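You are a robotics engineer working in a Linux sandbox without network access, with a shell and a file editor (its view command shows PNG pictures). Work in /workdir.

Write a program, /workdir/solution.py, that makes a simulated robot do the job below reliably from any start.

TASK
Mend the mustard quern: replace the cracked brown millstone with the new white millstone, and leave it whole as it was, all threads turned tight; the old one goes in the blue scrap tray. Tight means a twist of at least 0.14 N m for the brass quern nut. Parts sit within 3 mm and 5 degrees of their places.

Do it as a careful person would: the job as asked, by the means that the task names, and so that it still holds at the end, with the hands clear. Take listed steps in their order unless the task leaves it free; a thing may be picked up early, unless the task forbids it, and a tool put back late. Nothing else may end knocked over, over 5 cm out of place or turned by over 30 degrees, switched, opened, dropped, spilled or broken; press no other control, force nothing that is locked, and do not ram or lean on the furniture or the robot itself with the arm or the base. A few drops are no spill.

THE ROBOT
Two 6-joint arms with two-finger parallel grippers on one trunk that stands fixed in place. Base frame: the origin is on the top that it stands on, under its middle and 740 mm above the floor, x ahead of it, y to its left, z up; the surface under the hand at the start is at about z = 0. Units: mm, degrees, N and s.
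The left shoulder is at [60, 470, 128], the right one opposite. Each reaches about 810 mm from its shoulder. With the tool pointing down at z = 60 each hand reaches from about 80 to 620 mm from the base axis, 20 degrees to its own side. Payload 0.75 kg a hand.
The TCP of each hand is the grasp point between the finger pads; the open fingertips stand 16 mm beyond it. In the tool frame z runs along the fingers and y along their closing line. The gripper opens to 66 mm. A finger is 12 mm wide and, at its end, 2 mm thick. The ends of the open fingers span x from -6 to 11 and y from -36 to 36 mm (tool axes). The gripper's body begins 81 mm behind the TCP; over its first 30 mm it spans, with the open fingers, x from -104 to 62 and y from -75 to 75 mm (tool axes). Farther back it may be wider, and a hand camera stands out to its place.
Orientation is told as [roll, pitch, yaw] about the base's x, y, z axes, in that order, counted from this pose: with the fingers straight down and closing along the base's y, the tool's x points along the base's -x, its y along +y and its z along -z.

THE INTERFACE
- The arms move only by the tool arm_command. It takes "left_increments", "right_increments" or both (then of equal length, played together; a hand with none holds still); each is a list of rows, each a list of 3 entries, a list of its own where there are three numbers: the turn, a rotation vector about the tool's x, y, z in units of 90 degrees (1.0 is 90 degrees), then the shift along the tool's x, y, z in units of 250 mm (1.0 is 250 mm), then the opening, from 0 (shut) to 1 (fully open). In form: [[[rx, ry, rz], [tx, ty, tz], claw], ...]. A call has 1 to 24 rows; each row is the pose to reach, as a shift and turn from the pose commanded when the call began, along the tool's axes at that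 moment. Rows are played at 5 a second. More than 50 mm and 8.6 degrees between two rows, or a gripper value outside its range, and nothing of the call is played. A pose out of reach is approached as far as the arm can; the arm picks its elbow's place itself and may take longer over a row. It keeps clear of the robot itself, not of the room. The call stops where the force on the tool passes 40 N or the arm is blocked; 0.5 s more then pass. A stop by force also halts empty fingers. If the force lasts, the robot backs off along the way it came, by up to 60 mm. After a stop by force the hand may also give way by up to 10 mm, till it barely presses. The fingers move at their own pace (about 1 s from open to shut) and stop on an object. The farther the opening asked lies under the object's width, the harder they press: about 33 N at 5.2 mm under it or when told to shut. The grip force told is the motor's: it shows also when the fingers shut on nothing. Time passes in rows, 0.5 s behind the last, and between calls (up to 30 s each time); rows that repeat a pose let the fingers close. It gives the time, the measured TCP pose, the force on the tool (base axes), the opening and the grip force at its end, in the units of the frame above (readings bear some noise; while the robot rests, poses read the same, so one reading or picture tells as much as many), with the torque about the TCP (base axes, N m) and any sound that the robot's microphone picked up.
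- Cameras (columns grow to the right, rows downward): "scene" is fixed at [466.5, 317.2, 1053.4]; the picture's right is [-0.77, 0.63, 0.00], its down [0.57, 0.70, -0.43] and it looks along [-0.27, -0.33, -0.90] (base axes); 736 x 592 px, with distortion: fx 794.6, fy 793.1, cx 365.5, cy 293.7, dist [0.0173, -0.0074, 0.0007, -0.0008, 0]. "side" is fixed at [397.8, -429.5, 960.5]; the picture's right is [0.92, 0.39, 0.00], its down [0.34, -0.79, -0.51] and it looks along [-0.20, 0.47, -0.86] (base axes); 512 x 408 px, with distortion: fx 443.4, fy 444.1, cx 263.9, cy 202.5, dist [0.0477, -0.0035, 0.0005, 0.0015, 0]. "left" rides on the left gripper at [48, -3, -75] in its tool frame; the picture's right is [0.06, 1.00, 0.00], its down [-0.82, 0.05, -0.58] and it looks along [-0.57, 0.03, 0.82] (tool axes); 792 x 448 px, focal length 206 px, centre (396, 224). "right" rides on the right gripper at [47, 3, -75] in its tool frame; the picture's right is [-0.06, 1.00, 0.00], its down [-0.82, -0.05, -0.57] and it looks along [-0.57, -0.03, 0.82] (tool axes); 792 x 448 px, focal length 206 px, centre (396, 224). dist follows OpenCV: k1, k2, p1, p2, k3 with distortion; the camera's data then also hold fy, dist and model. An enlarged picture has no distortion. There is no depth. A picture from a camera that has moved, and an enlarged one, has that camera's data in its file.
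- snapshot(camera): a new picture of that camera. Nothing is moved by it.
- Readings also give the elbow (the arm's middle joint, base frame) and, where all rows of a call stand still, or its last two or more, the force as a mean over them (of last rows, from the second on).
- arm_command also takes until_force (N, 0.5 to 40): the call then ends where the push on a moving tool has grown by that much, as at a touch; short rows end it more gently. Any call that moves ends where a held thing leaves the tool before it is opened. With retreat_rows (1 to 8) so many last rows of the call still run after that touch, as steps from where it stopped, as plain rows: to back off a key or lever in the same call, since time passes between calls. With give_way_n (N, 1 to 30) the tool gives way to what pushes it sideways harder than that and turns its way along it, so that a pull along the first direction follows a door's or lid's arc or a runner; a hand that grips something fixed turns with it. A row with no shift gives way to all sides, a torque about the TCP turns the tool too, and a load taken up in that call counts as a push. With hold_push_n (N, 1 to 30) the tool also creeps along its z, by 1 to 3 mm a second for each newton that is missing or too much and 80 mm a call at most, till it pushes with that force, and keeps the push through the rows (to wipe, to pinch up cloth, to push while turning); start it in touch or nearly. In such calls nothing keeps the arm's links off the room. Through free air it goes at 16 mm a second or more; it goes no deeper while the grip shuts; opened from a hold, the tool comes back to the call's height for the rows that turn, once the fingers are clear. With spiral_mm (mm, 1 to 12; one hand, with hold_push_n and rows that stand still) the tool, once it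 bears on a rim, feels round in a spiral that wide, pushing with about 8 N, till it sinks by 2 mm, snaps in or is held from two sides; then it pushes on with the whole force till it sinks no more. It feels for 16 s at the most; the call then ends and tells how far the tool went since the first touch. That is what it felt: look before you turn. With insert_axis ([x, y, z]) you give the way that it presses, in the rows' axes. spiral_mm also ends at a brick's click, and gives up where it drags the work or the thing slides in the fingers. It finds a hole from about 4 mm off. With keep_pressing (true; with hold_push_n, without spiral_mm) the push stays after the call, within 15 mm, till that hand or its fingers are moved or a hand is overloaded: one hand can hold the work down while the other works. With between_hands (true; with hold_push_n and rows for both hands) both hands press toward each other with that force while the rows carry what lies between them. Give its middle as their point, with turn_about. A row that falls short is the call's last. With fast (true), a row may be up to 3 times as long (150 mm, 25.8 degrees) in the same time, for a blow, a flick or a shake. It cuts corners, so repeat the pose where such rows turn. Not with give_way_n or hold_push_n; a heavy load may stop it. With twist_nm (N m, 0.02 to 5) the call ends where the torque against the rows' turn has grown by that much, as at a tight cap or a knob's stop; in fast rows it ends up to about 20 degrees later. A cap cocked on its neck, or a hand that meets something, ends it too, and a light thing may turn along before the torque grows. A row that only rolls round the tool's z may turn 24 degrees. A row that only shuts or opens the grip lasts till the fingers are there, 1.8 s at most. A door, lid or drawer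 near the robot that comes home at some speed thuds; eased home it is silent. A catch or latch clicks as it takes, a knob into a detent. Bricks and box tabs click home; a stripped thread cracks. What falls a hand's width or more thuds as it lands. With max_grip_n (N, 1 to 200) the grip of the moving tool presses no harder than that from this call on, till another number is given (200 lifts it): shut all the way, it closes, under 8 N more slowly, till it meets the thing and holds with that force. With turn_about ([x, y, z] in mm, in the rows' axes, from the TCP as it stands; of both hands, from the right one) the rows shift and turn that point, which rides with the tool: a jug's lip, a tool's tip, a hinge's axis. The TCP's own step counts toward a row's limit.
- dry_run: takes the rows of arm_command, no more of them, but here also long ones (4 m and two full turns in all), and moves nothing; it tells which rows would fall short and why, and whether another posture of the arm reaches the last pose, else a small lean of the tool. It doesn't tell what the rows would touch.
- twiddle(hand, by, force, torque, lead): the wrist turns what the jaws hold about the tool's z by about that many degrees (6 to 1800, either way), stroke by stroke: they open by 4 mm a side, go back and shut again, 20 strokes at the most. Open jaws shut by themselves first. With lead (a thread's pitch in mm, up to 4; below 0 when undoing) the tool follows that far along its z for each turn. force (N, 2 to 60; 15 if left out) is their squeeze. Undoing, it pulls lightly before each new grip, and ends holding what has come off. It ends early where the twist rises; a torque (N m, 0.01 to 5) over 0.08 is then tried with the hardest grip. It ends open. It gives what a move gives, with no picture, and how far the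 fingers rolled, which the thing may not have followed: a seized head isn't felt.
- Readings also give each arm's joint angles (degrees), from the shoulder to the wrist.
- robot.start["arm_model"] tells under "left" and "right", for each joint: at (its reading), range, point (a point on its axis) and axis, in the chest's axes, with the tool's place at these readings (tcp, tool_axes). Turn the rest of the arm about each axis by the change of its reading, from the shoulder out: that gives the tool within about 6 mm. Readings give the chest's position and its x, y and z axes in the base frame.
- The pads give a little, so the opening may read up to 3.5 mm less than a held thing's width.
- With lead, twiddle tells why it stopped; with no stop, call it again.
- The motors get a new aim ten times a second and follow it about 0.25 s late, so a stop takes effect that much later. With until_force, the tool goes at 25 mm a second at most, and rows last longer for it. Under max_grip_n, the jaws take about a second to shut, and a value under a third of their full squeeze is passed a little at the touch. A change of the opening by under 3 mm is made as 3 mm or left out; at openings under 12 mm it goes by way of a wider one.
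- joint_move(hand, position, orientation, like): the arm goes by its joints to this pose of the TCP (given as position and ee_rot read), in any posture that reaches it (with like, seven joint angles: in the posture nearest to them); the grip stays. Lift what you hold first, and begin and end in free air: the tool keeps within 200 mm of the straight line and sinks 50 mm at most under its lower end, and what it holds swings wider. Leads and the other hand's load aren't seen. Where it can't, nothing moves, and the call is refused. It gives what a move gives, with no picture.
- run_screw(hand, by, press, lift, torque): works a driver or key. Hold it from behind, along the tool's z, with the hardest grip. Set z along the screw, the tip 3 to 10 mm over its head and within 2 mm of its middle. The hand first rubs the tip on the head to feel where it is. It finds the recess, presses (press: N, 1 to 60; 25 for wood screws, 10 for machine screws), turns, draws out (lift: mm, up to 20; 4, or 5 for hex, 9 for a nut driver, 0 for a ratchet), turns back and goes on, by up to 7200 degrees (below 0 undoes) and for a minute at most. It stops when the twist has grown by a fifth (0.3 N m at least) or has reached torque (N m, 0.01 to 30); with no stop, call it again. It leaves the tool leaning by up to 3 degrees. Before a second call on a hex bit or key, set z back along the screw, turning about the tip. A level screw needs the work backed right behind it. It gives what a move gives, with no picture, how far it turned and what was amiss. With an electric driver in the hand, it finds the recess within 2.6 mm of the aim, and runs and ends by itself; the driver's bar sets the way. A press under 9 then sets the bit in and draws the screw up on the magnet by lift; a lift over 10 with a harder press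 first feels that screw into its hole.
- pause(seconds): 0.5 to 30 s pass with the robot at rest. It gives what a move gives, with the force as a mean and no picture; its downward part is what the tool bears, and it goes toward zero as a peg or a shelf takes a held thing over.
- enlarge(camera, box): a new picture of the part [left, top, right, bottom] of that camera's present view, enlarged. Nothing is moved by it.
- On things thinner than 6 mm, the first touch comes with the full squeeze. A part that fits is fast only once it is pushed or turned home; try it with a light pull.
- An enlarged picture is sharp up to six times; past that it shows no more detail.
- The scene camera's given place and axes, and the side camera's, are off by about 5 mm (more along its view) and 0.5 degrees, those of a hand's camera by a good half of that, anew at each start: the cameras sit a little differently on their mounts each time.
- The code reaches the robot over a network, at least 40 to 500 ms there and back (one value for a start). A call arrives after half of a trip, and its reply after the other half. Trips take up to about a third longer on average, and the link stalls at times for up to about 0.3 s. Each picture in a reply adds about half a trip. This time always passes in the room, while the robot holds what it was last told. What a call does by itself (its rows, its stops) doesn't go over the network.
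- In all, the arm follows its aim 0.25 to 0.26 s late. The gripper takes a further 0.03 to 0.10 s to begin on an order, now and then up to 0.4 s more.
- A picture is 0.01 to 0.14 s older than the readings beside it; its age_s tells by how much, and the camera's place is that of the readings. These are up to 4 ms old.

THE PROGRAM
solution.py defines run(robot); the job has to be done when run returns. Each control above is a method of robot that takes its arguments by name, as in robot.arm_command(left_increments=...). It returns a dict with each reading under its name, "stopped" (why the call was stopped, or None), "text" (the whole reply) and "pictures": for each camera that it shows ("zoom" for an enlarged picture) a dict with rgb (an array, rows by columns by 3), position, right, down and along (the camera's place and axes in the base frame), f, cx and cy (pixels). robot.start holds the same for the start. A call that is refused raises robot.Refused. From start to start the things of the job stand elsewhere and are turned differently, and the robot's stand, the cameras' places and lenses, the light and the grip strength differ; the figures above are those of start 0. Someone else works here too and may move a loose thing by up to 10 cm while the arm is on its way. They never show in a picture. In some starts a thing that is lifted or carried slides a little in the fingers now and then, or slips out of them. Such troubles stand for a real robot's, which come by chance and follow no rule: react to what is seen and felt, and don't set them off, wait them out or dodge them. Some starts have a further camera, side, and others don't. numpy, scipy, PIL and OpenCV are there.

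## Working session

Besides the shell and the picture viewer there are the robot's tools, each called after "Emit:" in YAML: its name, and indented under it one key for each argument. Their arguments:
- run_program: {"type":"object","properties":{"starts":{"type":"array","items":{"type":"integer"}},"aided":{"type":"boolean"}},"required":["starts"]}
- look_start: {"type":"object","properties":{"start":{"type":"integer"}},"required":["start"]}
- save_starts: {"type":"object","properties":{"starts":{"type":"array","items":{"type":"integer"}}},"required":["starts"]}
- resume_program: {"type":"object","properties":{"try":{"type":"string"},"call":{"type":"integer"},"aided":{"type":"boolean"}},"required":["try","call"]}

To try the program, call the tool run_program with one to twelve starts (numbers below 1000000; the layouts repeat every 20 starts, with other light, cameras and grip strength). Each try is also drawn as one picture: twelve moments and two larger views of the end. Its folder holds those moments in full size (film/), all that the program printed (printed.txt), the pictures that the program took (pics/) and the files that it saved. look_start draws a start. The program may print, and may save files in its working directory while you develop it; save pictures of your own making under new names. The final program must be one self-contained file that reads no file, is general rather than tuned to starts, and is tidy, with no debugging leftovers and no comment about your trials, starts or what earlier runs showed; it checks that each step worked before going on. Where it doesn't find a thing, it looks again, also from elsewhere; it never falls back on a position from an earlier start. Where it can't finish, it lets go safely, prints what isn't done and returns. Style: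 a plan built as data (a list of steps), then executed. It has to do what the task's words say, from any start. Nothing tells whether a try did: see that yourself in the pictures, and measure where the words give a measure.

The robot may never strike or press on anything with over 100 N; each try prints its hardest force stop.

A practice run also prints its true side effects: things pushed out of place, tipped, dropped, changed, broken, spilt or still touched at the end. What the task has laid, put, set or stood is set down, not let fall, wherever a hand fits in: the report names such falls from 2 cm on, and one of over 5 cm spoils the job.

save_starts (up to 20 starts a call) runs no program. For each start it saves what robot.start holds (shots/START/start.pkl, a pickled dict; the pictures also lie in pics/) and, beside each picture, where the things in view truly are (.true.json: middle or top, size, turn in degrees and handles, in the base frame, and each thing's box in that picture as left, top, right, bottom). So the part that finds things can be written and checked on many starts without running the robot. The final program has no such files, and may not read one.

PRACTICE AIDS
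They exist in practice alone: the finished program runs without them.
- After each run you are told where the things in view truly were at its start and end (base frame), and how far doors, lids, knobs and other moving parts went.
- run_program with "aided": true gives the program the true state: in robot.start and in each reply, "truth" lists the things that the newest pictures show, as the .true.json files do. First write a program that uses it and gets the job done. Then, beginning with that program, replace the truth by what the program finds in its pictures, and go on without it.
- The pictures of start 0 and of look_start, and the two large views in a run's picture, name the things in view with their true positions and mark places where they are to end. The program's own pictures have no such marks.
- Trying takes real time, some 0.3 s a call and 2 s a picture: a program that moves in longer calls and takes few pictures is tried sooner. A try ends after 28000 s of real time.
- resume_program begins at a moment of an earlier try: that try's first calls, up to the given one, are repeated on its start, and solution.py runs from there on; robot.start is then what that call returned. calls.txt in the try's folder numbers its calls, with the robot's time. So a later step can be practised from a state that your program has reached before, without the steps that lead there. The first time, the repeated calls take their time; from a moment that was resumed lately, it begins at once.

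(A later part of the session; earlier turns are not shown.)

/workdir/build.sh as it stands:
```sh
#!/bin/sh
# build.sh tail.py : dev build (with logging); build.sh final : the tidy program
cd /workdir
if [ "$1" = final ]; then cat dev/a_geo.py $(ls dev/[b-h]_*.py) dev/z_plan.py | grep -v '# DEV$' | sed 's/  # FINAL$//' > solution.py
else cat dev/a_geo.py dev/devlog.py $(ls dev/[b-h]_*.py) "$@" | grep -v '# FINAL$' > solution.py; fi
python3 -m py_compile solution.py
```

Emit:
run_program:
  starts: [364,369,370,371,372,373,374,375,376,377,378,379]
  aided: true

```text
start 364: the program ran to its end; ended at 786 s after 311 calls; force stops 0; side effects: none; picture: runs/062_start364/film.png
truly, at the start (base frame, mm): new white millstone middle [35.0, -167.0, 21.0], turned 101.0 degrees; yellow stone cover middle [182.0, -70.0, 73.0], turned 90.0 degrees; red hand wheel middle [182.0, -69.0, 122.0], turned 90.0 degrees; brass quern nut middle [182.0, -70.0, 133.0], turned 90.0 degrees; cracked brown millstone middle [182.0, -70.0, 69.0], turned 90.0 degrees; quern scrap top [248.0, 138.0, 4.0], turned 91.0 degrees
truly, at the end (base frame, mm): new white millstone middle [182.0, -70.0, 69.0], turned -150.0 degrees; yellow stone cover middle [183.0, -69.0, 73.0], turned 89.0 degrees; red hand wheel middle [182.0, -69.0, 122.0], turned 90.0 degrees; brass quern nut middle [182.0, -70.0, 133.0], turned 115.0 degrees; cracked brown millstone middle [248.0, 134.0, 25.0], turned 120.0 degrees; quern scrap top [248.0, 137.0, 4.0], turned 91.0 degrees; blue scrap tray middle [248.0, 137.0, 15.0], turned 91.0 degrees
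put the cracked millstone in the scrap tray: the cracked millstone slipped out of the fingers
The quern is mended.

start 369: the program ran to its end; ended at 620 s after 298 calls; force stops 0; side effects: none; picture: runs/062_start369/film.png
truly, at the start (base frame, mm): new white millstone middle [255.0, 183.0, 21.0], turned -106.0 degrees; yellow stone cover middle [218.0, -30.0, 73.0], turned -90.0 degrees; red hand wheel middle [218.0, -31.0, 122.0], turned -90.0 degrees; brass quern nut middle [218.0, -30.0, 133.0], turned -90.0 degrees; cracked brown millstone middle [218.0, -30.0, 69.0], turned -90.0 degrees; quern scrap top [243.0, -224.0, 4.0], turned -109.0 degrees; blue scrap tray middle [243.0, -224.0, 15.0], turned -109.0 degrees; quern leaflet middle [529.0, -40.0, 133.0], turned -70.0 degrees
truly, at the end (base frame, mm): new white millstone middle [217.0, -30.0, 69.0], turned -90.0 degrees; yellow stone cover middle [217.0, -30.0, 73.0], turned -90.0 degrees; red hand wheel middle [218.0, -32.0, 122.0], turned -90.0 degrees; brass quern nut middle [218.0, -30.0, 133.0], turned -23.0 degrees; cracked brown millstone middle [242.0, -225.0, 25.0], turned -90.0 degrees; quern scrap top [243.0, -224.0, 4.0], turned -109.0 degrees; blue scrap tray middle [243.0, -224.0, 15.0], turned -109.0 degrees
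The quern is mended.

start 370: the program ran to its end; ended at 1341 s after 601 calls; force stops 0; side effects: none; picture: runs/062_start370/film.png
truly, at the start (base frame, mm): new white millstone middle [164.0, 179.0, 21.0], turned 97.0 degrees; yellow stone cover middle [268.0, 20.0, 73.0], turned -90.0 degrees; red hand wheel middle [268.0, 19.0, 122.0], turned -90.0 degrees; brass quern nut middle [268.0, 20.0, 133.0], turned -90.0 degrees; cracked brown millstone middle [268.0, 20.0, 69.0], turned -90.0 degrees; quern scrap top [278.0, -178.0, 4.0], turned -91.0 degrees; blue scrap tray middle [278.0, -178.0, 15.0], turned -91.0 degrees; quern leaflet middle [526.0, 138.0, 133.0], turned -102.0 degrees
truly, at the end (base frame, mm): new white millstone middle [268.0, 21.0, 69.0], turned 90.0 degrees; yellow stone cover middle [268.0, 20.0, 73.0], turned -90.0 degrees; red hand wheel middle [268.0, 19.0, 122.0], turned -91.0 degrees; brass quern nut middle [268.0, 20.0, 133.0], turned -153.0 degrees; cracked brown millstone middle [277.0, -178.0, 25.0], turned -95.0 degrees; quern scrap top [278.0, -177.0, 4.0], turned -91.0 degrees; blue scrap tray middle [278.0, -177.0, 15.0], turned -91.0 degrees; quern leaflet middle [526.0, 138.0, 133.0], turned -102.0 degrees
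unscrew the nut: the brass nut slipped out of the fingers
start the nut on its thread: the thread did not take the nut
start the nut on its thread: the brass nut slipped out of the fingers
start the nut on its thread: the thread did not take the nut
The quern is mended.

start 371: the program ran to its end; ended at 638 s after 295 calls; force stops 0; side effects: none; picture: runs/062_start371/film.png
truly, at the start (base frame, mm): new white millstone middle [212.0, 221.0, 21.0], turned -50.0 degrees; yellow stone cover middle [268.0, -80.0, 73.0], turned -90.0 degrees; red hand wheel middle [268.0, -81.0, 122.0], turned -90.0 degrees; brass quern nut middle [268.0, -80.0, 133.0], turned -90.0 degrees; cracked brown millstone middle [268.0, -80.0, 69.0], turned -90.0 degrees; quern scrap top [230.0, -239.0, 4.0], turned -95.0 degrees; blue scrap tray middle [230.0, -239.0, 15.0], turned -95.0 degrees; quern leaflet middle [565.0, -31.0, 133.0], turned -76.0 degrees
truly, at the end (base frame, mm): new white millstone middle [268.0, -81.0, 69.0], turned -91.0 degrees; yellow stone cover middle [269.0, -80.0, 73.0], turned -90.0 degrees; red hand wheel middle [268.0, -81.0, 122.0], turned -91.0 degrees; brass quern nut middle [268.0, -80.0, 133.0], turned -42.0 degrees; cracked brown millstone middle [229.0, -240.0, 25.0], turned -120.0 degrees; quern scrap top [230.0, -239.0, 4.0], turned -95.0 degrees; blue scrap tray middle [230.0, -239.0, 15.0], turned -95.0 degrees
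The quern is mended.

start 372: the program ran to its end; ended at 644 s after 289 calls; force stops 0; side effects: none; picture: runs/062_start372/film.png
truly, at the start (base frame, mm): new white millstone middle [72.0, -245.0, 21.0], turned 3.0 degrees; yellow stone cover middle [182.0, 30.0, 73.0], turned 90.0 degrees; red hand wheel middle [182.0, 31.0, 122.0], turned 90.0 degrees; brass quern nut middle [182.0, 30.0, 133.0], turned 90.0 degrees; cracked brown millstone middle [182.0, 30.0, 69.0], turned 90.0 degrees; quern scrap top [217.0, 269.0, 4.0], turned 122.0 degrees; blue scrap tray middle [217.0, 269.0, 15.0], turned 122.0 degrees
truly, at the end (base frame, mm): new white millstone middle [182.0, 31.0, 69.0], turned -30.0 degrees; yellow stone cover middle [182.0, 30.0, 73.0], turned 90.0 degrees; red hand wheel middle [182.0, 30.0, 122.0], turned 90.0 degrees; brass quern nut middle [182.0, 30.0, 133.0], turned 81.0 degrees; cracked brown millstone middle [219.0, 268.0, 25.0], turned 91.0 degrees; quern scrap top [218.0, 269.0, 4.0], turned 122.0 degrees; blue scrap tray middle [218.0, 269.0, 15.0], turned 122.0 degrees
The quern is mended.

start 373: the program ran to its end; ended at 667 s after 325 calls; force stops 0; side effects: none; picture: runs/062_start373/film.png
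truly, at the start (base frame, mm): new white millstone middle [306.0, -140.0, 21.0], turned -83.0 degrees; yellow stone cover middle [132.0, 30.0, 73.0], turned 90.0 degrees; red hand wheel middle [132.0, 31.0, 122.0], turned 90.0 degrees; brass quern nut middle [132.0, 30.0, 133.0], turned 90.0 degrees; cracked brown millstone middle [132.0, 30.0, 69.0], turned 90.0 degrees; quern scrap top [61.0, 244.0, 4.0], turned 62.0 degrees; blue scrap tray middle [61.0, 244.0, 15.0], turned 62.0 degrees
truly, at the end (base frame, mm): new white millstone middle [132.0, 30.0, 69.0], turned -91.0 degrees; yellow stone cover middle [132.0, 30.0, 73.0], turned 90.0 degrees; red hand wheel middle [132.0, 31.0, 122.0], turned 91.0 degrees; brass quern nut middle [132.0, 30.0, 133.0], turned 109.0 degrees; cracked brown millstone middle [69.0, 237.0, 25.0], turned 30.0 degrees; quern scrap top [60.0, 244.0, 4.0], turned 62.0 degrees
The quern is mended.

start 374: the program ran to its end; ended at 624 s after 292 calls; force stops 0; side effects: none; picture: runs/062_start374/film.png
truly, at the start (base frame, mm): new white millstone middle [254.0, 104.0, 21.0], turned 120.0 degrees; yellow stone cover middle [268.0, -80.0, 73.0], turned -90.0 degrees; red hand wheel middle [268.0, -81.0, 122.0], turned -90.0 degrees; brass quern nut middle [268.0, -80.0, 133.0], turned -90.0 degrees; cracked brown millstone middle [268.0, -80.0, 69.0], turned -90.0 degrees; quern scrap top [210.0, -274.0, 4.0], turned -95.0 degrees; blue scrap tray middle [210.0, -274.0, 15.0], turned -95.0 degrees; quern leaflet middle [540.0, 14.0, 133.0], turned -80.0 degrees
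truly, at the end (base frame, mm): new white millstone middle [268.0, -81.0, 69.0], turned 150.0 degrees; yellow stone cover middle [269.0, -80.0, 73.0], turned -90.0 degrees; red hand wheel middle [268.0, -81.0, 122.0], turned -91.0 degrees; brass quern nut middle [268.0, -80.0, 133.0], turned -35.0 degrees; cracked brown millstone middle [212.0, -273.0, 25.0], turned -90.0 degrees; quern scrap top [211.0, -273.0, 4.0], turned -95.0 degrees; blue scrap tray middle [211.0, -273.0, 15.0], turned -95.0 degrees
The quern is mended.

start 375: the program ran to its end; ended at 800 s after 327 calls; force stops 0; side effects: none; picture: runs/062_start375/film.png
truly, at the start (base frame, mm): new white millstone middle [249.0, 217.0, 21.0], turned 61.0 degrees; yellow stone cover middle [268.0, -80.0, 73.0], turned -90.0 degrees; red hand wheel middle [268.0, -81.0, 122.0], turned -90.0 degrees; brass quern nut middle [268.0, -80.0, 133.0], turned -90.0 degrees; cracked brown millstone middle [268.0, -80.0, 69.0], turned -90.0 degrees; quern scrap top [219.0, -262.0, 4.0], turned -70.0 degrees; quern leaflet middle [504.0, -94.0, 133.0], turned -78.0 degrees; blue scrap tray middle [219.0, -262.0, 15.0], turned -70.0 degrees
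truly, at the end (base frame, mm): new white millstone middle [268.0, -81.0, 69.0], turned 30.0 degrees; yellow stone cover middle [268.0, -80.0, 73.0], turned -90.0 degrees; red hand wheel middle [268.0, -81.0, 122.0], turned -89.0 degrees; brass quern nut middle [268.0, -80.0, 133.0], turned 61.0 degrees; cracked brown millstone middle [220.0, -260.0, 25.0], turned -120.0 degrees; quern scrap top [219.0, -261.0, 4.0], turned -70.0 degrees; blue scrap tray middle [219.0, -261.0, 15.0], turned -70.0 degrees; quern leaflet middle [504.0, -94.0, 133.0], turned -78.0 degrees
start the nut on its thread: the brass nut has been moved
The quern is mended.

start 376: the program ran to its end; ended at 691 s after 310 calls; force stops 0; side effects: none; picture: runs/062_start376/film.png
truly, at the start (base frame, mm): new white millstone middle [102.0, -261.0, 21.0], turned -50.0 degrees; yellow stone cover middle [132.0, -20.0, 73.0], turned 90.0 degrees; red hand wheel middle [132.0, -19.0, 122.0], turned 90.0 degrees; brass quern nut middle [132.0, -20.0, 133.0], turned 90.0 degrees; cracked brown millstone middle [132.0, -20.0, 69.0], turned 90.0 degrees; quern scrap top [195.0, 169.0, 4.0], turned 123.0 degrees; blue scrap tray middle [195.0, 169.0, 15.0], turned 123.0 degrees
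truly, at the end (base frame, mm): new white millstone middle [133.0, -20.0, 69.0], turned -91.0 degrees; yellow stone cover middle [132.0, -20.0, 73.0], turned 90.0 degrees; red hand wheel middle [132.0, -19.0, 122.0], turned 91.0 degrees; brass quern nut middle [132.0, -20.0, 133.0], turned 67.0 degrees; cracked brown millstone middle [196.0, 169.0, 25.0], turned 30.0 degrees; quern scrap top [195.0, 169.0, 4.0], turned 123.0 degrees; blue scrap tray middle [195.0, 169.0, 15.0], turned 123.0 degrees
The quern is mended.

start 377: the program ran to its end; ended at 633 s after 311 calls; force stops 0; side effects: none; picture: runs/062_start377/film.png
truly, at the start (base frame, mm): new white millstone middle [123.0, -280.0, 21.0], turned 55.0 degrees; yellow stone cover middle [132.0, -20.0, 73.0], turned 90.0 degrees; red hand wheel middle [132.0, -19.0, 122.0], turned 90.0 degrees; brass quern nut middle [132.0, -20.0, 133.0], turned 90.0 degrees; cracked brown millstone middle [132.0, -20.0, 69.0], turned 90.0 degrees; quern scrap top [67.0, 224.0, 4.0], turned 68.0 degrees; blue scrap tray middle [67.0, 224.0, 15.0], turned 68.0 degrees
truly, at the end (base frame, mm): new white millstone middle [132.0, -19.0, 69.0], turned 30.0 degrees; yellow stone cover middle [133.0, -20.0, 73.0], turned 90.0 degrees; red hand wheel middle [132.0, -18.0, 122.0], turned 90.0 degrees; brass quern nut middle [132.0, -20.0, 133.0], turned 151.0 degrees; cracked brown millstone middle [68.0, 224.0, 25.0], turned 30.0 degrees; quern scrap top [67.0, 223.0, 4.0], turned 68.0 degrees
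The quern is mended.

start 378: the program ran to its end; ended at 652 s after 295 calls; force stops 0; side effects: none; picture: runs/062_start378/film.png
truly, at the start (base frame, mm): new white millstone middle [278.0, 152.0, 21.0], turned -147.0 degrees; yellow stone cover middle [268.0, -80.0, 73.0], turned -90.0 degrees; red hand wheel middle [268.0, -81.0, 122.0], turned -90.0 degrees; brass quern nut middle [268.0, -80.0, 133.0], turned -90.0 degrees; cracked brown millstone middle [268.0, -80.0, 69.0], turned -90.0 degrees; quern scrap top [142.0, -258.0, 4.0], turned -99.0 degrees; blue scrap tray middle [142.0, -258.0, 15.0], turned -99.0 degrees; quern leaflet middle [510.0, 34.0, 133.0], turned -76.0 degrees
truly, at the end (base frame, mm): new white millstone middle [268.0, -80.0, 69.0], turned -150.0 degrees; yellow stone cover middle [269.0, -79.0, 73.0], turned -90.0 degrees; red hand wheel middle [268.0, -81.0, 122.0], turned -90.0 degrees; brass quern nut middle [268.0, -80.0, 133.0], turned 70.0 degrees; cracked brown millstone middle [143.0, -258.0, 25.0], turned -90.0 degrees; quern scrap top [142.0, -257.0, 4.0], turned -99.0 degrees; blue scrap tray middle [142.0, -257.0, 15.0], turned -99.0 degrees
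The quern is mended.

start 379: the program ran to its end; ended at 842 s after 364 calls; force stops 0; side effects: none; picture: runs/062_start379/film.png
truly, at the start (base frame, mm): new white millstone middle [137.0, 125.0, 21.0], turned -80.0 degrees; yellow stone cover middle [268.0, 20.0, 73.0], turned -90.0 degrees; red hand wheel middle [268.0, 19.0, 122.0], turned -90.0 degrees; brass quern nut middle [268.0, 20.0, 133.0], turned -90.0 degrees; cracked brown millstone middle [268.0, 20.0, 69.0], turned -90.0 degrees; quern scrap top [231.0, -174.0, 4.0], turned -111.0 degrees; blue scrap tray middle [231.0, -174.0, 15.0], turned -111.0 degrees; quern leaflet middle [570.0, 64.0, 133.0], turned -110.0 degrees
truly, at the end (base frame, mm): new white millstone middle [268.0, 20.0, 69.0], turned -89.0 degrees; yellow stone cover middle [268.0, 19.0, 73.0], turned -90.0 degrees; red hand wheel middle [268.0, 19.0, 122.0], turned -91.0 degrees; brass quern nut middle [268.0, 20.0, 133.0], turned -25.0 degrees; cracked brown millstone middle [226.0, -169.0, 25.0], turned -90.0 degrees; quern scrap top [232.0, -172.0, 4.0], turned -111.0 degrees; blue scrap tray middle [232.0, -172.0, 15.0], turned -111.0 degrees
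The quern is mended.
```

```bash
cd /workdir; python3 margins.py '062_*' 2>&1 | tail -30
./build.sh final; wc solution.py; awk 'length>130' solution.py | wc -l; awk 'length>130 {print FILENAME": "FNR": "length}' solution.py
```

```text
-width stone                   n  25 med -26.80 | -27.70@364 -27.70@364 -27.70@364 -27.70@372
-width wheel                   n  25 med -28.30 | -29.60@378 -29.60@378 -29.50@369 -29.40@369
examine brass nut              n  31 med   0.95 | 0.86@373 0.91@373 0.91@379 0.92@371
examine cover                  n  50 med   0.97 | 0.92@371 0.92@377 0.93@364 0.93@377
examine cracked millstone      n  47 med   0.97 | 0.84@364 0.91@376 0.95@370 0.95@370
examine hand wheel             n  51 med   0.96 | 0.36@379 0.92@369 0.92@373 0.94@373
examine white millstone        n  36 med   0.98 | 0.76@371 0.85@379 0.86@379 0.88@371
first spot hand wheel          n  12 med   0.70 | 0.64@373 0.65@378 0.67@371 0.67@375
first spot scrap tray          n  12 med   0.96 | 0.92@370 0.93@375 0.95@372 0.95@376
first spot white millstone     n  12 med   1.00 | 0.99@376 0.99@377 1.00@364 1.00@369
in hand brass nut              n  67 med   0.99 | 0.92@370 0.94@369 0.96@374 0.97@369
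in hand cover                  n  48 med   0.98 | 0.95@379 0.96@370 0.96@379 0.97@364
in hand cracked millstone      n  24 med   0.98 | 0.94@369 0.94@371 0.95@370 0.95@370
in hand hand wheel             n  62 med   0.92 | 0.84@379 0.87@379 0.88@379 0.89@369
in hand white millstone        n  40 med   0.94 | 0.78@371 0.81@371 0.81@379 0.83@371
knob gap                       n  62 med   0.70 | 0.60@364 0.60@364 0.60@364 0.60@364
nip max                        n  12 med   0.27 | 0.26@364 0.26@370 0.26@376 0.26@377
nut seen                       n  36 med   0.95 | 0.85@379 0.90@372 0.90@379 0.91@364
quern nut                      n  12 med   0.90 | 0.79@379 0.82@369 0.86@374 0.86@377
quern wheel                    n  12 med   0.91 | 0.87@369 0.87@373 0.90@375 0.90@379
reach brass nut                n  31 med   0.93 | 0.00@375 0.86@379 0.88@370 0.88@373
reach cover                    n  48 med   0.98 | 0.86@369 0.86@379 0.86@379 0.90@369
reach cracked millstone        n  26 med   0.96 | 0.93@370 0.93@376 0.94@372 0.95@369
reach hand wheel               n  48 med   0.93 | 0.86@369 0.86@379 0.87@369 0.89@369
reach white millstone          n  24 med   0.98 | 0.87@379 0.88@371 0.88@379 0.91@371
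surface                        n  43 med   1.00 | 1.00@372 1.00@369 1.00@379 1.00@364
width cover                    n  24 med  25.20 | 23.80@379 24.10@364 24.30@377 24.30@377
width nut                      n  20 med  25.10 | 24.80@370 24.80@370 24.80@370 24.80@370
width stone                    n  25 med  26.80 | 26.60@370 26.70@369 26.70@369 26.70@371
width wheel                    n  25 med  28.30 | 27.50@376 27.50@377 27.60@370 27.60@370
  2204  13547 111585 solution.py
4
solution.py: 1296: 133
solution.py: 1715: 136
solution.py: 1732: 137
solution.py: 1734: 138
```

```bash
cd /workdir; cat dev/a_geo.py dev/b_table.py
```

```text
"""Replace the cracked millstone of the mustard quern.

The scene camera maps the table's grain and finds the things on it. The hand cameras locate
themselves on that map, which calibrates the arms, and measure every part before it is gripped
and again in the fingers. The job itself is the list that make_plan() returns.
"""
from contextlib import suppress
from functools import lru_cache
from itertools import accumulate, product

import cv2
import numpy as np
from scipy.optimize import least_squares
from scipy.spatial import cKDTree
from scipy.spatial.transform import Rotation

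# ---------------------------------------------------------------- geometry

X, Y, Z = np.eye(3)
DOWN = np.diag([-1.0, 1.0, -1.0])
norm = np.linalg.norm


def turn(vector):
    """Rotation matrix of a rotation vector in degrees."""
    return cv2.Rodrigues(np.radians(np.asarray(vector, float)))[0]


def turn_of(matrix):
    """Rotation vector in degrees of a rotation matrix or a pose."""
    return Rotation.from_matrix(matrix[:3, :3]).as_rotvec(degrees=True)


def pose(place=(0, 0, 0), axes=None):
    result = np.eye(4)
    result[:3, 3] = place
    if axes is not None:
        result[:3, :3] = axes
    return result


def inverse(frame):
    return pose(-frame[:3, :3].T @ frame[:3, 3], frame[:3, :3].T)


def carry(frame, points):
    """Points given in a frame, in that frame's parent."""
    return np.asarray(points, float) @ frame[:3, :3].T + frame[:3, 3]


def moved(frame, shift=(0, 0, 0), vector=(0, 0, 0)):
    """The frame shifted, and turned about its own origin, both in its parent's axes."""
    return pose(frame[:3, 3] + shift, turn(vector) @ frame[:3, :3])


def gap(start, end):
    """Shift and turn that lead from one frame to another, in their parent's axes."""
    return end[:3, 3] - start[:3, 3], turn_of(end[:3, :3] @ start[:3, :3].T)


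def between(start, end, share):
    shift, vector = gap(start, end)
    return moved(start, shift * share, vector * share)


def heading(degrees):
    return np.array([np.cos(np.radians(degrees)), np.sin(np.radians(degrees)), 0.0])


def bearing(vector):
    return float(np.degrees(np.arctan2(vector[1], vector[0])))


def wrap(degrees, period=360.0):
    return (degrees + period / 2) % period - period / 2


def tilt_of(frame):
    return float(np.degrees(np.arccos(np.clip(frame[2, 2], -1, 1))))


def upright(place, yaw=0.0):
    return pose(place, turn(Z * yaw))


def pointing_down(place, yaw=0.0):
    return pose(place, turn(Z * yaw) @ DOWN)


def attitudes(count):
    """Frames whose z axes are spread evenly over all directions, from straight up to straight down."""
    return [pose(axes=turn(np.degrees(np.arccos(1 - 2 * k / (count - 1))) * heading(137.5 * k))) for k in range(count)]


def blur(image, sigma):
    return cv2.GaussianBlur(np.asarray(image, np.float32), (0, 0), sigma)


def disc(radius):
    size = 2 * int(round(radius)) + 1
    return cv2.getStructuringElement(cv2.MORPH_ELLIPSE, (size, size))


def sample(image, pixels):
    """Bilinear samples of an image; zero outside it."""
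    pixels = np.asarray(pixels, np.float32)
    if pixels.ndim == 2 and len(pixels) > 30000:
        return np.concatenate([sample(image, half) for half in np.array_split(pixels, 2)])
    grid = pixels if pixels.ndim == 3 else pixels[None]
    values = cv2.remap(image, grid[..., 0], grid[..., 1], cv2.INTER_LINEAR)
    return values if pixels.ndim == 3 else values[0]


class View:
    """A picture with its camera; frame is the camera's pose (right, down, along)."""

    def __init__(self, picture):
        self.rgb = np.asarray(picture["rgb"], np.float32)
        axes = np.array([picture["right"], picture["down"], picture["along"]], float).T
        self.frame = pose(picture["position"], Rotation.from_matrix(axes).as_matrix())
        self.focal = np.array([picture["f"], picture.get("fy", picture["f"])], float)
        self.centre = np.array([picture["cx"], picture["cy"]], float) - 0.5
        self.dist = np.array(picture.get("dist", np.zeros(5)), float)
        self.size = np.array(self.rgb.shape[1::-1])
        self.clear = np.ones(self.rgb.shape[:2], np.float32)

    @property
    def place(self):
        return self.frame[:3, 3]

    def project(self, points, frame=None):
        local = carry(inverse(self.frame if frame is None else frame), points)
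        depth = np.maximum(local[..., 2], 1e-3)
        x, y = np.clip(local[..., 0] / depth, -20, 20), np.clip(local[..., 1] / depth, -20, 20)
        if self.dist.any():
            k1, k2, p1, p2, k3 = self.dist
            r = np.minimum(x * x + y * y, 1.5)
            gain = 1 + r * (k1 + r * (k2 + r * k3))
            x, y = (x * gain + 2 * p1 * x * y + p2 * (r + 2 * x * x),
                    y * gain + 2 * p2 * x * y + p1 * (r + 2 * y * y))
        return np.stack([x, y], -1) * self.focal + self.centre

    def inside(self, pixels, margin=0):
        return np.all((pixels >= margin) & (pixels <= self.size - 1 - margin), axis=-1)

    def hide(self, points):
        """Mark what lies behind a convex body as not seen."""
        cv2.fillConvexPoly(self.clear, cv2.convexHull(self.project(points).astype(np.int32)), 0)

    def scale_at(self, point):
        """Pixels to the millimetre at a point."""
        return self.focal[0] / max(float((point - self.place) @ self.frame[:3, 2]), 1.0)


# ---------------------------------------------------------------- the table's grain

def tint(rgb):
    """Log ratios red/green and blue/green, which do not change with the brightness."""
    logs = np.log(rgb + 6.0)
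    return np.stack([logs[..., 0] - logs[..., 1], logs[..., 2] - logs[..., 1]], -1)


def table_colour(view):
    """The table's colour in a picture: that of the commonest green."""
    rgb = blur(view.rgb, 2)[::3, ::3].reshape(-1, 3)
    tints = tint(rgb)
    green = (rgb[:, 1] > 45) & (tints.sum(1) < -0.22) & (tints.max(1) < 0.12) & (tints.min(1) > -0.75)
    if green.sum() < 50:
        return np.array([90.0, 130.0, 105.0])
    middle = np.median(tints[green], axis=0)
    for _ in range(3):
        near = green & (norm(tints - middle, axis=1) < 0.12)
        if near.sum() < 25:
            return np.median(rgb[green], axis=0)
        middle = tints[near].mean(0)
    return np.median(rgb[near], axis=0)


def table_mask(view, colour):
    rgb = blur(view.rgb, 1.2)
    change = tint(rgb) - tint(colour)
    return ((norm(change, axis=-1) < 0.2) & (change.sum(-1) < 0.25)
            & (rgb[..., 1] > 0.35 * colour[1])).astype(np.float32) * view.clear


class TableMap:
    """The grain of the table top from above, one cell to the millimetre, and where the table has been seen bare."""

    LOW, HIGH = np.array([-200, -620]), np.array([720, 620])
    PATCH = 24

    def __init__(self):
        x, y = np.meshgrid(*(np.arange(a, b, dtype=float) for a, b in zip(self.LOW, self.HIGH)), indexing="ij")
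        self.points = np.stack([x, y, np.zeros_like(x)], -1)
        self.total, self.weight, self.bare = np.zeros((3, *x.shape), np.float32)

    def flatten(self, view, mask):
        """The picture's grain laid on the map, and how much each cell of it can be trusted."""
        pixels = view.project(self.points).astype(np.float32)
        across = np.gradient(pixels, axis=0), np.gradient(pixels, axis=1)
        area = np.abs(across[0][..., 0] * across[1][..., 1] - across[0][..., 1] * across[1][..., 0])
        detail = area / (np.sqrt((across[0] ** 2).sum(-1) + (across[1] ** 2).sum(-1)) + 1e-6)
        seen = ((sample(mask, pixels) > 0.99) & (detail > 0.22)).astype(np.uint8)
        seen = cv2.erode(cv2.morphologyEx(seen, cv2.MORPH_CLOSE, disc(2)), disc(5)).astype(np.float32)
        light = np.log(view.rgb @ np.float32([0.3, 0.45, 0.25]) + 5)
        light = np.where(area > 3, sample(blur(light, 1.0), pixels), sample(light, pixels))
        grain = (blur(light * seen, 1.1) / (blur(seen, 1.1) + 1e-4)
                 - blur(light * seen, 4) / (blur(seen, 4) + 1e-4)) * seen
        grain /= np.sqrt(blur(grain ** 2, 6) / (blur(seen, 6) + 1e-4) + 2e-5)
        return np.clip(grain, -2.5, 2.5), seen * np.minimum(area, 3)

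    def add(self, view):
        grain, trust = self.flatten(view, table_mask(view, table_colour(view)))
        self.total += grain * trust
        self.weight += trust
        self.bare += trust

    def was_bare(self, points):
        return sample(cv2.dilate(self.bare, disc(10)), (points[..., :2] - self.LOW)[..., ::-1]) > 0

    def spots(self, margin):
        """Points with a margin of bare table round them; for each, that table's width and how much of it is mapped."""
        bare = cv2.morphologyEx((self.bare > 0).astype(np.uint8), cv2.MORPH_CLOSE, disc(5))
        pieces = cv2.connectedComponents(np.pad(bare, 1))[1]
        top = pieces == 1 + np.argmax(np.bincount(pieces.ravel())[1:])
        width = cv2.distanceTransform(top.astype(np.uint8), cv2.DIST_L2, 5)[1:-1, 1:-1] + 5
        mapped = cv2.blur((self.weight > 0).astype(np.float32), (100, 100))
        return (values[::20, ::20][width[::20, ::20] > margin] for values in (self.points, width, mapped))

    def matches(self, grain, trust, reach, spacing):
        """Rows of (cell in the picture, cell on the map, likeness) for patches of the grain."""
        known = self.total / (self.weight + 1e-6)
        half, found = self.PATCH, []
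        share = cv2.blur(((trust > 0) & (self.weight > 0)).astype(np.float32), (2 * half, 2 * half))
        edge = half + reach
        for i in range(edge, grain.shape[0] - edge, spacing):
            for j in range(edge, grain.shape[1] - edge, spacing):
                if share[i, j] < 0.4:
                    continue
                patch = grain[i - half:i + half, j - half:j + half]
                power = patch ** 2
                score = cv2.matchTemplate(known[i - edge:i + edge, j - edge:j + edge], patch, cv2.TM_CCORR)
                score /= power.sum() + 1e-6
                a, b = np.unravel_index(np.argmax(score), score.shape)
                if min(a, b) == 0 or max(a, b) == 2 * reach or score[a, b] < 0.2:
                    continue
                shift = np.array([a + peak_offset(*score[a - 1:a + 2, b]), b + peak_offset(*score[a, b - 1:b + 2])])
                cells = np.arange(-half, half)
                middle = np.array([i, j]) + np.array([power.sum(1) @ cells, power.sum(0) @ cells]) / power.sum()
                found.append([*middle, *(middle + shift - reach), score[a, b]])
        return np.array(found).reshape(-1, 5)

    def locate(self, view, reach):
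        """Correct view.frame by the grain. Returns the fit's information matrix, or None."""
        mask, guess, information = table_mask(view, table_colour(view)), view.frame, None
        for _ in range(6):
            grain, trust = self.flatten(view, mask)
            found, keep = self.matches(grain, trust, reach, 20), None
            if len(found) >= 10:
                keep = cv2.findHomography(found[:, :2], found[:, 2:4], cv2.RANSAC,
                                          2.5 if reach > 8 else 1.2, maxIters=20000)[1]
            if keep is None or keep.sum() < 10:
                break
            found = found[keep.ravel() > 0]
            ground = np.zeros((len(found), 1))
            pixels = view.project(np.hstack([found[:, :2] + self.LOW, ground]))
            points = np.hstack([found[:, 2:4] + self.LOW, ground])
            rays = np.hstack([(pixels - view.centre) / view.focal, ground + 1])

            def misfit(change):
                frame = moved(view.frame, change[:3], change[3:])
                along = rays @ frame[:3, :3].T
                hits = frame[:3, 3] - along * (frame[2, 3] / np.minimum(along[:, 2:], -1e-3))
                return ((hits - points)[:, :2] * (np.minimum(found[:, 4:], 0.8) / 0.6) ** 2).ravel()

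            fit = least_squares(misfit, np.zeros(6), loss="soft_l1", f_scale=0.3)
            view.frame = moved(view.frame, fit.x[:3], fit.x[3:])
            travel = np.median(norm(found[:, 2:4] - found[:, :2], axis=1))
            if travel < 1.0 and keep.mean() > 0.5:
                information = fit.jac.T @ fit.jac / (6 * max(np.mean(fit.fun ** 2), 0.01))
                self.bare += trust
                self.last = (len(found), keep.mean(), np.sqrt(np.mean(fit.fun ** 2)), np.median(found[:, 4]))  # DEV
                break
            reach = 20 if reach > 20 else 6
        if information is None:
            view.frame = guess
        return information


def peak_offset(before, at, after):
    """Where a parabola through three neighbouring values peaks."""
    return np.clip(0.5 * (before - after) / np.minimum(before - 2 * at + after, -1e-9), -0.5, 0.5)
```

```bash
cd /workdir; cat dev/c_shapes.py | sed -n 1,330p
```

```text
# ---------------------------------------------------------------- shapes and their outlines

def unit(vectors):
    return vectors / np.maximum(norm(vectors, axis=-1, keepdims=True), 1e-9)


def circle(radius, height, middle=(0.0, 0.0), spacing=2.5):
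    """Points and tangents of a level circle."""
    angles = np.linspace(0, 2 * np.pi, max(12, int(2 * np.pi * radius / spacing)), endpoint=False)
    out = np.stack([np.cos(angles), np.sin(angles), 0 * angles], 1)
    return out * radius + [*middle, height], np.cross(Z, out)


def line(start, end, spacing=2.5):
    start, end = np.asarray(start, float), np.asarray(end, float)
    count = max(2, int(norm(end - start) / spacing))
    shares = (np.arange(count)[:, None] + 0.5) / count
    return start + shares * (end - start), np.tile(unit(end - start), (count, 1))


def rod_flanks(start, end, radius, eye, spacing=2.5):
    """The two outlines of a round rod as seen from the eye."""
    start, end = np.asarray(start, float), np.asarray(end, float)
    axis = unit(end - start)
    toward = eye - start - axis * ((eye - start) @ axis)
    if norm(toward) < 1.5 * radius:
        return []
    share = radius / norm(toward)
    front, side = unit(toward) * share, np.cross(axis, unit(toward)) * np.sqrt(1 - share ** 2)
    return [line(start + radius * (front + s * side), end + radius * (front + s * side), spacing) for s in (-1, 1)]


class Turned:
    """A solid of revolution about z, standing on z = 0.

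    section: its outline as (radius, height); rims: the circles that show as edges;
    walls: (radius, from, to) of the cylinders whose flanks show.
    """

    CELL = 0.25

    def __init__(self, section, rims, walls, spacing=2.5):
        self.section = np.array(section, float)
        self.rims, self.walls, self.spacing = rims, walls, spacing
        self.radius, self.height = self.section.max(0)
        grid = np.zeros((np.array([self.height, self.radius]) / self.CELL).astype(int) + 9, np.uint8)
        cv2.fillPoly(grid, [np.round(self.section / self.CELL + [0, 4]).astype(np.int32)], 1)
        self.solid = cv2.erode(grid, disc(2)) > 0

    def contains(self, points):
        column = np.minimum(norm(points[..., :2], axis=-1) / self.CELL + 0.5, self.solid.shape[1] - 1)
        row = np.clip(points[..., 2] / self.CELL + 4.5, 0, self.solid.shape[0] - 1)
        return self.solid[row.astype(int), column.astype(int)]

    def outlines(self, eye):
        curves = [circle(radius, height, spacing=self.spacing) for radius, height in self.rims]
        for radius, low, high in self.walls:
            curves += rod_flanks(Z * low, Z * high, radius, eye, self.spacing)
        return curves


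class Stone(Turned):
    """A millstone: a disc with a black hub and six feed holes."""

    def __init__(self):
        super().__init__([(5, 0), (50, 0), (50, 26), (14, 26), (14, 42), (5, 42)],
                         [(50, 0), (50, 26), (14, 26), (14, 42), (5, 42)], [(50, 0, 26), (14, 26, 42)])

    def outlines(self, eye):
        return super().outlines(eye) + [circle(4, 26, 21 * heading(a)[:2]) for a in range(0, 360, 60)]


class Wheel(Turned):
    """The hand wheel: hub, rim, three spokes and a knob that lies on +x."""

    RIM, TUBE, LEVEL, KNOB, TOP = 50.1, 3.75, 30.0, 7.0, 64.0

    def __init__(self):
        super().__init__([(4.5, 0), (15, 0), (15, 36), (4.5, 36)], [(15, 36), (4.5, 36)], [(15, 0, 36)])
        self.radius, self.height = self.RIM + self.KNOB, self.TOP

    def contains(self, points):
        rim = np.hypot(norm(points[..., :2], axis=-1) - self.RIM, points[..., 2] - self.LEVEL) < self.TUBE - 0.5
        knob = ((np.hypot(points[..., 0] - self.RIM, points[..., 1]) < self.KNOB - 0.5)
                & (points[..., 2] > self.LEVEL) & (points[..., 2] < self.TOP - 0.5))
        spokes = [(np.hypot(points @ heading(angle + 90), points[..., 2] - self.LEVEL) < 2)
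                  & (np.abs(points @ heading(angle) - 30) < 20) for angle in (0, 120, 240)]
        return super().contains(points) | rim | knob | np.any(spokes, axis=0)

    def outlines(self, eye):
        middles, along = circle(self.RIM, self.LEVEL)
        across = unit(np.cross(along, eye - middles))
        curves = [(middles + s * self.TUBE * across, along) for s in (-1, 1)]
        for angle in (0, 120, 240):
            curves += rod_flanks(heading(angle) * 16 + Z * self.LEVEL, heading(angle) * 46 + Z * self.LEVEL, 2.75, eye)
        curves += rod_flanks([self.RIM + 0.7, 0, 37], [self.RIM + 0.7, 0, self.TOP - 2], self.KNOB, eye)
        if eye[2] < self.LEVEL:
            curves += [circle(15, 0), circle(4.5, 0)]
        return curves + super().outlines(eye)


class Base(Turned):
    """The quern's foot with the bed stone, the spindle and, toward -y, the spout."""

    def __init__(self):
        super().__init__([(0, 0), (80, 0), (80, 6), (68, 6), (66, 35), (50, 35), (50, 48), (4, 48), (4, 136), (0, 136)], [], [])
        self.radius = 96.0

    def contains(self, points):
        spout = (np.hypot(points[..., 0], points[..., 2] - 22) < 6.5) & (np.abs(points[..., 1] + 48) < 48)
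        return super().contains(points) | spout


class Tray:
    """The scrap tray, longer along x than along y."""

    HALF, OBLONG, FLOOR, WALL = 70.0, 10.0, 4.0, 3.0
    radius, height = 104.0, 30.0

    def outside(self, points):
        return np.maximum(np.abs(points[..., 0]) - self.OBLONG, np.abs(points[..., 1])) - self.HALF

    def contains(self, points):
        out = self.outside(points)
        return (out < -0.5) & (points[..., 2] < np.where(out > -self.WALL, self.height - 1, self.FLOOR))

    def outlines(self, eye):
        curves = []
        for half, height in ((self.HALF, self.height), (self.HALF - self.WALL, self.height), (self.HALF, 0)):
            long, side = half + self.OBLONG, self.HALF - 14
            for s in (-1, 1):
                curves.append(line([-side - self.OBLONG, s * half, height], [side + self.OBLONG, s * half, height], 4))
                curves.append(line([s * long, -side, height], [s * long, side, height], 4))
        return curves


class Leaflet:
    """The instruction card, which stands like a roof with its front toward +x."""

    DEPTH, HALF, HEIGHT = 96.0, 210.0, 265.0
    CORNERS = np.array([(-DEPTH, -HALF, 0), (DEPTH, -HALF, 0), (0, -HALF, HEIGHT),
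                        (-DEPTH, HALF, 0), (DEPTH, HALF, 0), (0, HALF, HEIGHT)])

    @classmethod
    def on_front(cls, across, up):
        return np.stack([cls.DEPTH * (1 - up), cls.HALF * across, cls.HEIGHT * up], -1)

    @classmethod
    def distance(cls, points):
        slope = np.abs(points[..., 0]) * cls.HEIGHT + (points[..., 2] - cls.HEIGHT) * cls.DEPTH
        return np.max([slope / np.hypot(cls.DEPTH, cls.HEIGHT), np.abs(points[..., 1]) - cls.HALF,
                       points[..., 2] - cls.HEIGHT], axis=0)


class Fingers:
    """The two fingers at one opening, in the tool's frame."""

    def __init__(self, opening):
        self.half = opening / 2

    def contains(self, points):
        return np.zeros(points.shape[:-1], bool)

    def corners(self, side):
        """One finger's outline as the hand camera sees it, from the root of its pad round the tip."""
        corners = np.array([[-12.7, 0, -50], [-1.2, 0, 15.5], [8.8, 0, 15.5], [8.8, 2, 15.5], [19.3, 18.4, -30]])
        return (corners + Y * self.half) * [1, side, 1]

    def filling(self, stroke):
        """Points that fill the fingers and what each sweeps as it shuts by a stroke."""
        back, across, out = np.mgrid[0:62:4, 0:1:5j, 0:1:4j].reshape(3, -1)
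        points = np.stack([-3.5 - 0.18 * back + across * (13 + 0.41 * back),
                           self.half - stroke + out * (stroke + 2 + 0.36 * back), 16 - back], 1)
        return np.vstack([points, points * [1, -1, 1]])

    def outlines(self, eye):
        return [line(corners[i], corners[i + 1], spacing) for corners in (self.corners(-1), self.corners(1))
                for i, spacing in ((0, 2.0), (1, 0.7), (3, 2.0))]

    def contrast(self, view, tool):
        """How much brighter it is just beside each pad than just on it, as a share of the table's brightness."""
        grey, steps = view.rgb.mean(2), []
        for side in (-1, 1):
            edge = line(*self.corners(side)[:2])[0]
            beside, on = (sample(grey, view.project(carry(tool, edge + shift * side * Y))) for shift in (-1.5, 1.5))
            steps.append(np.median(beside - on))
        return min(steps) / np.median(grey[:len(grey) // 3])

    def free_sight(self, view, tool):
        """The pixels of a hand camera's picture that the gripper does not cover."""
        clear = np.ones(view.rgb.shape[:2], np.uint8)
        for side in (-1, 1):
            root = np.array([[24, 24, -34], [28, 50, -46], [28, 150, -60], [-100, 150, -80], [-40, 0, -80]])
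            corners = np.vstack([self.corners(side), (root + Y * self.half) * [1, side, 1]])
            cv2.fillPoly(clear, [view.project(carry(tool, corners)).astype(np.int32)], 0)
        return cv2.erode(clear, disc(2 + view.focal[0] / 200)).astype(np.float32)


STONE, WHEEL, BASE, TRAY = Stone(), Wheel(), Base(), Tray()
COVER = Turned([(51, 0), (54.5, 0), (54.5, 45), (21, 45), (21, 60.5), (35.3, 75.8), (32.2, 75.8), (17.8, 60.8),
                (17.8, 42), (51, 42)],
               [(54.5, 0), (54.5, 45), (21, 45), (35.3, 75.8), (32.2, 75.6), (17.8, 60.8)], [(54.5, 0, 45)])
NUT = Turned([(4, 0), (13.5, 0), (13.5, 14), (4, 14)], [(13.2, 0.2), (13.6, 13.7), (4.2, 13.7)], [(13.4, 0, 14)], 1.0)


@lru_cache(None)
def filling(shape):
    """Points that fill a shape."""
    points = np.mgrid[-shape.radius:shape.radius:2, -shape.radius:shape.radius:2, 0.8:shape.height:2].reshape(3, -1).T
    return points[shape.contains(points)]


def middle_of(shape):
    return filling(shape).mean(0) * Z


class Clutter:
    """The table and some shapes at their frames."""

    def __init__(self, things):
        self.tree = cKDTree(np.vstack([carry(frame, filling(shape)) for shape, frame in things]))

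    def distance(self, points, most):
        """How far points lie from all of it; what is more than the most is not told exactly."""
        return np.minimum(self.tree.query(points, distance_upper_bound=most + 2)[0] - 1.5, points[..., 2])


def hidden(points, eye, shape, frame):
    """Which points the shape at that frame hides from the eye."""
    back = inverse(frame)
    points, eye = carry(back, points), carry(back, eye)
    steps = np.concatenate([np.arange(1.0, 12, 1.0), np.arange(12, 170, 2.0)])
    return shape.contains(points[:, None] + unit(eye - points)[:, None] * steps[:, None]).any(1)


class EdgeProbe:
    """The edge strength of one picture along the normals of a shape's outlines."""

    STEP = 0.5

    def __init__(self, view, shape, frame, others, reach):
        curves = shape.outlines(carry(inverse(frame), view.place))
        points = carry(frame, np.vstack([c[0] for c in curves]))
        tangents = np.vstack([c[1] for c in curves]) @ frame[:3, :3].T
        pixels = view.project(points)
        keep = view.inside(pixels, 4) & (sample(view.clear, pixels) > 0.99)
        for other, where in [(shape, frame), *others]:
            keep[keep] = ~hidden(points[keep], view.place, other, where)
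        self.count = int(keep.sum())
        if not self.count:
            return
        points, pixels = points[keep], pixels[keep]
        self.group = np.concatenate([np.full(len(c[0]), i) for i, c in enumerate(curves)])[keep]  # DEV
        self.points, self.pixels = points, pixels  # DEV
        along = unit(view.project(points + 0.1 * tangents[keep]) - pixels)
        normals = np.stack([-along[:, 1], along[:, 0]], 1)
        self.normals = normals  # DEV
        slopes = np.stack([((view.project(points + 0.1 * axis) - pixels) * normals).sum(1) * 10
                           for axis in (X, Y, Z)], 1)
        self.jacobian = np.hstack([slopes, np.radians(np.cross(points - frame[:3, 3], slopes))])
        self.scale = view.scale_at(points.mean(0))
        span = int((reach * self.scale + 3) / self.STEP)
        self.offsets = np.arange(-span, span + 1) * self.STEP
        spots = pixels[:, None] + normals[:, None] * self.offsets[:, None]
        soft = blur(np.sqrt(view.rgb + 12), 0.8)
        rise = sum(sample(soft, spots + (normals + s * along)[:, None]) - sample(soft, spots - (normals - s * along)[:, None])
                   for s in (-1.5, 0, 1.5)) / 3
        strength = np.sqrt((rise ** 2).sum(-1) + 2 * ((rise - rise.mean(-1, keepdims=True)) ** 2).sum(-1))
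        strength *= view.inside(spots, 3) & (sample(view.clear, spots) > 0.99)
        before, at, after = strength[:, :-2], strength[:, 1:-1], strength[:, 2:]
        self.peaks = self.offsets[1:-1] + self.STEP * peak_offset(before, at, after)
        self.worth = np.where((at > before) & (at >= after) & (at > 0.35), at / (at + 1.5), 0.0)

    def support(self, changes, width):
        """How much edge lies under the outlines for each of several small changes of the pose."""
        table = cv2.dilate(self.worth.astype(np.float32), np.ones((1, 2 * int(width * self.scale) + 1)))
        table = cv2.GaussianBlur(table, (0, 1), max(1.0, width * self.scale))
        columns = np.round((changes @ self.jacobian.T - self.offsets[1]) / self.STEP).astype(int)
        return table[np.arange(self.count), np.clip(columns, 0, table.shape[1] - 1)].sum(1)

    def pulls(self, change, width):
        """For each outline point: the offset of the edge it belongs to, and a weight."""
        sigma = max(width * self.scale, 0.8)
        expected = self.jacobian @ change
        weights = self.worth ** 2 * np.exp(-0.5 * ((self.peaks - expected[:, None]) / sigma) ** 2)
        best = weights.argmax(1)
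        rows = np.arange(self.count)
        near = (np.abs(self.peaks[rows, best] - expected) < 1.5 * sigma) & (self.worth[rows, best] > 0)
        return self.peaks[rows, best], weights[rows, best] / (0.3 + (0.25 * self.scale) ** 2), near


def fit_outline(shape, frame, views, freedom, others=(), reach=4.0):
    """Move a shape till its outlines lie on the pictures' edges.

    freedom: how far each of x, y, z and the turns about them may be off (mm, degrees).
    Returns the frame and the share of its visible outline that lies on an edge.
    """
    freedom, start, share = np.maximum(np.array(freedom, float), 1e-3), frame, 0.0
    for attempt, widths in enumerate(((1.2, 0.9, 0.7), (0.9, 0.7, 0.5, 0.5), (0.5, 0.4, 0.4))):
        probes = [EdgeProbe(view, shape, frame, others, reach + 2 if attempt == 0 else 2.5) for view in views]
        probes = [probe for probe in probes if probe.count >= 15]
        if not probes:
            return start, 0.0
        so_far, change = np.concatenate(gap(start, frame)), np.zeros(6)
        if attempt == 0:
            trials = np.random.default_rng(0).uniform(-1, 1, (3000, 6)) * np.minimum(freedom, reach)
            trials[0] = 0
            change = trials[np.argmax(sum(probe.support(trials, 0.8) for probe in probes))]
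        for width in np.repeat(widths, 3):
            normal, right, hits = np.diag(freedom ** -2), -so_far / freedom ** 2, []
            for probe in probes:
                offsets, weights, near = probe.pulls(change, width)
                normal = normal + probe.jacobian.T @ (probe.jacobian * weights[:, None])
                right = right + probe.jacobian.T @ (offsets * weights)
                hits.append(near)
            change = np.linalg.solve(normal, right)
        frame, share = moved(frame, change[:3], change[3:]), float(np.concatenate(hits).mean())
    return frame, share
```

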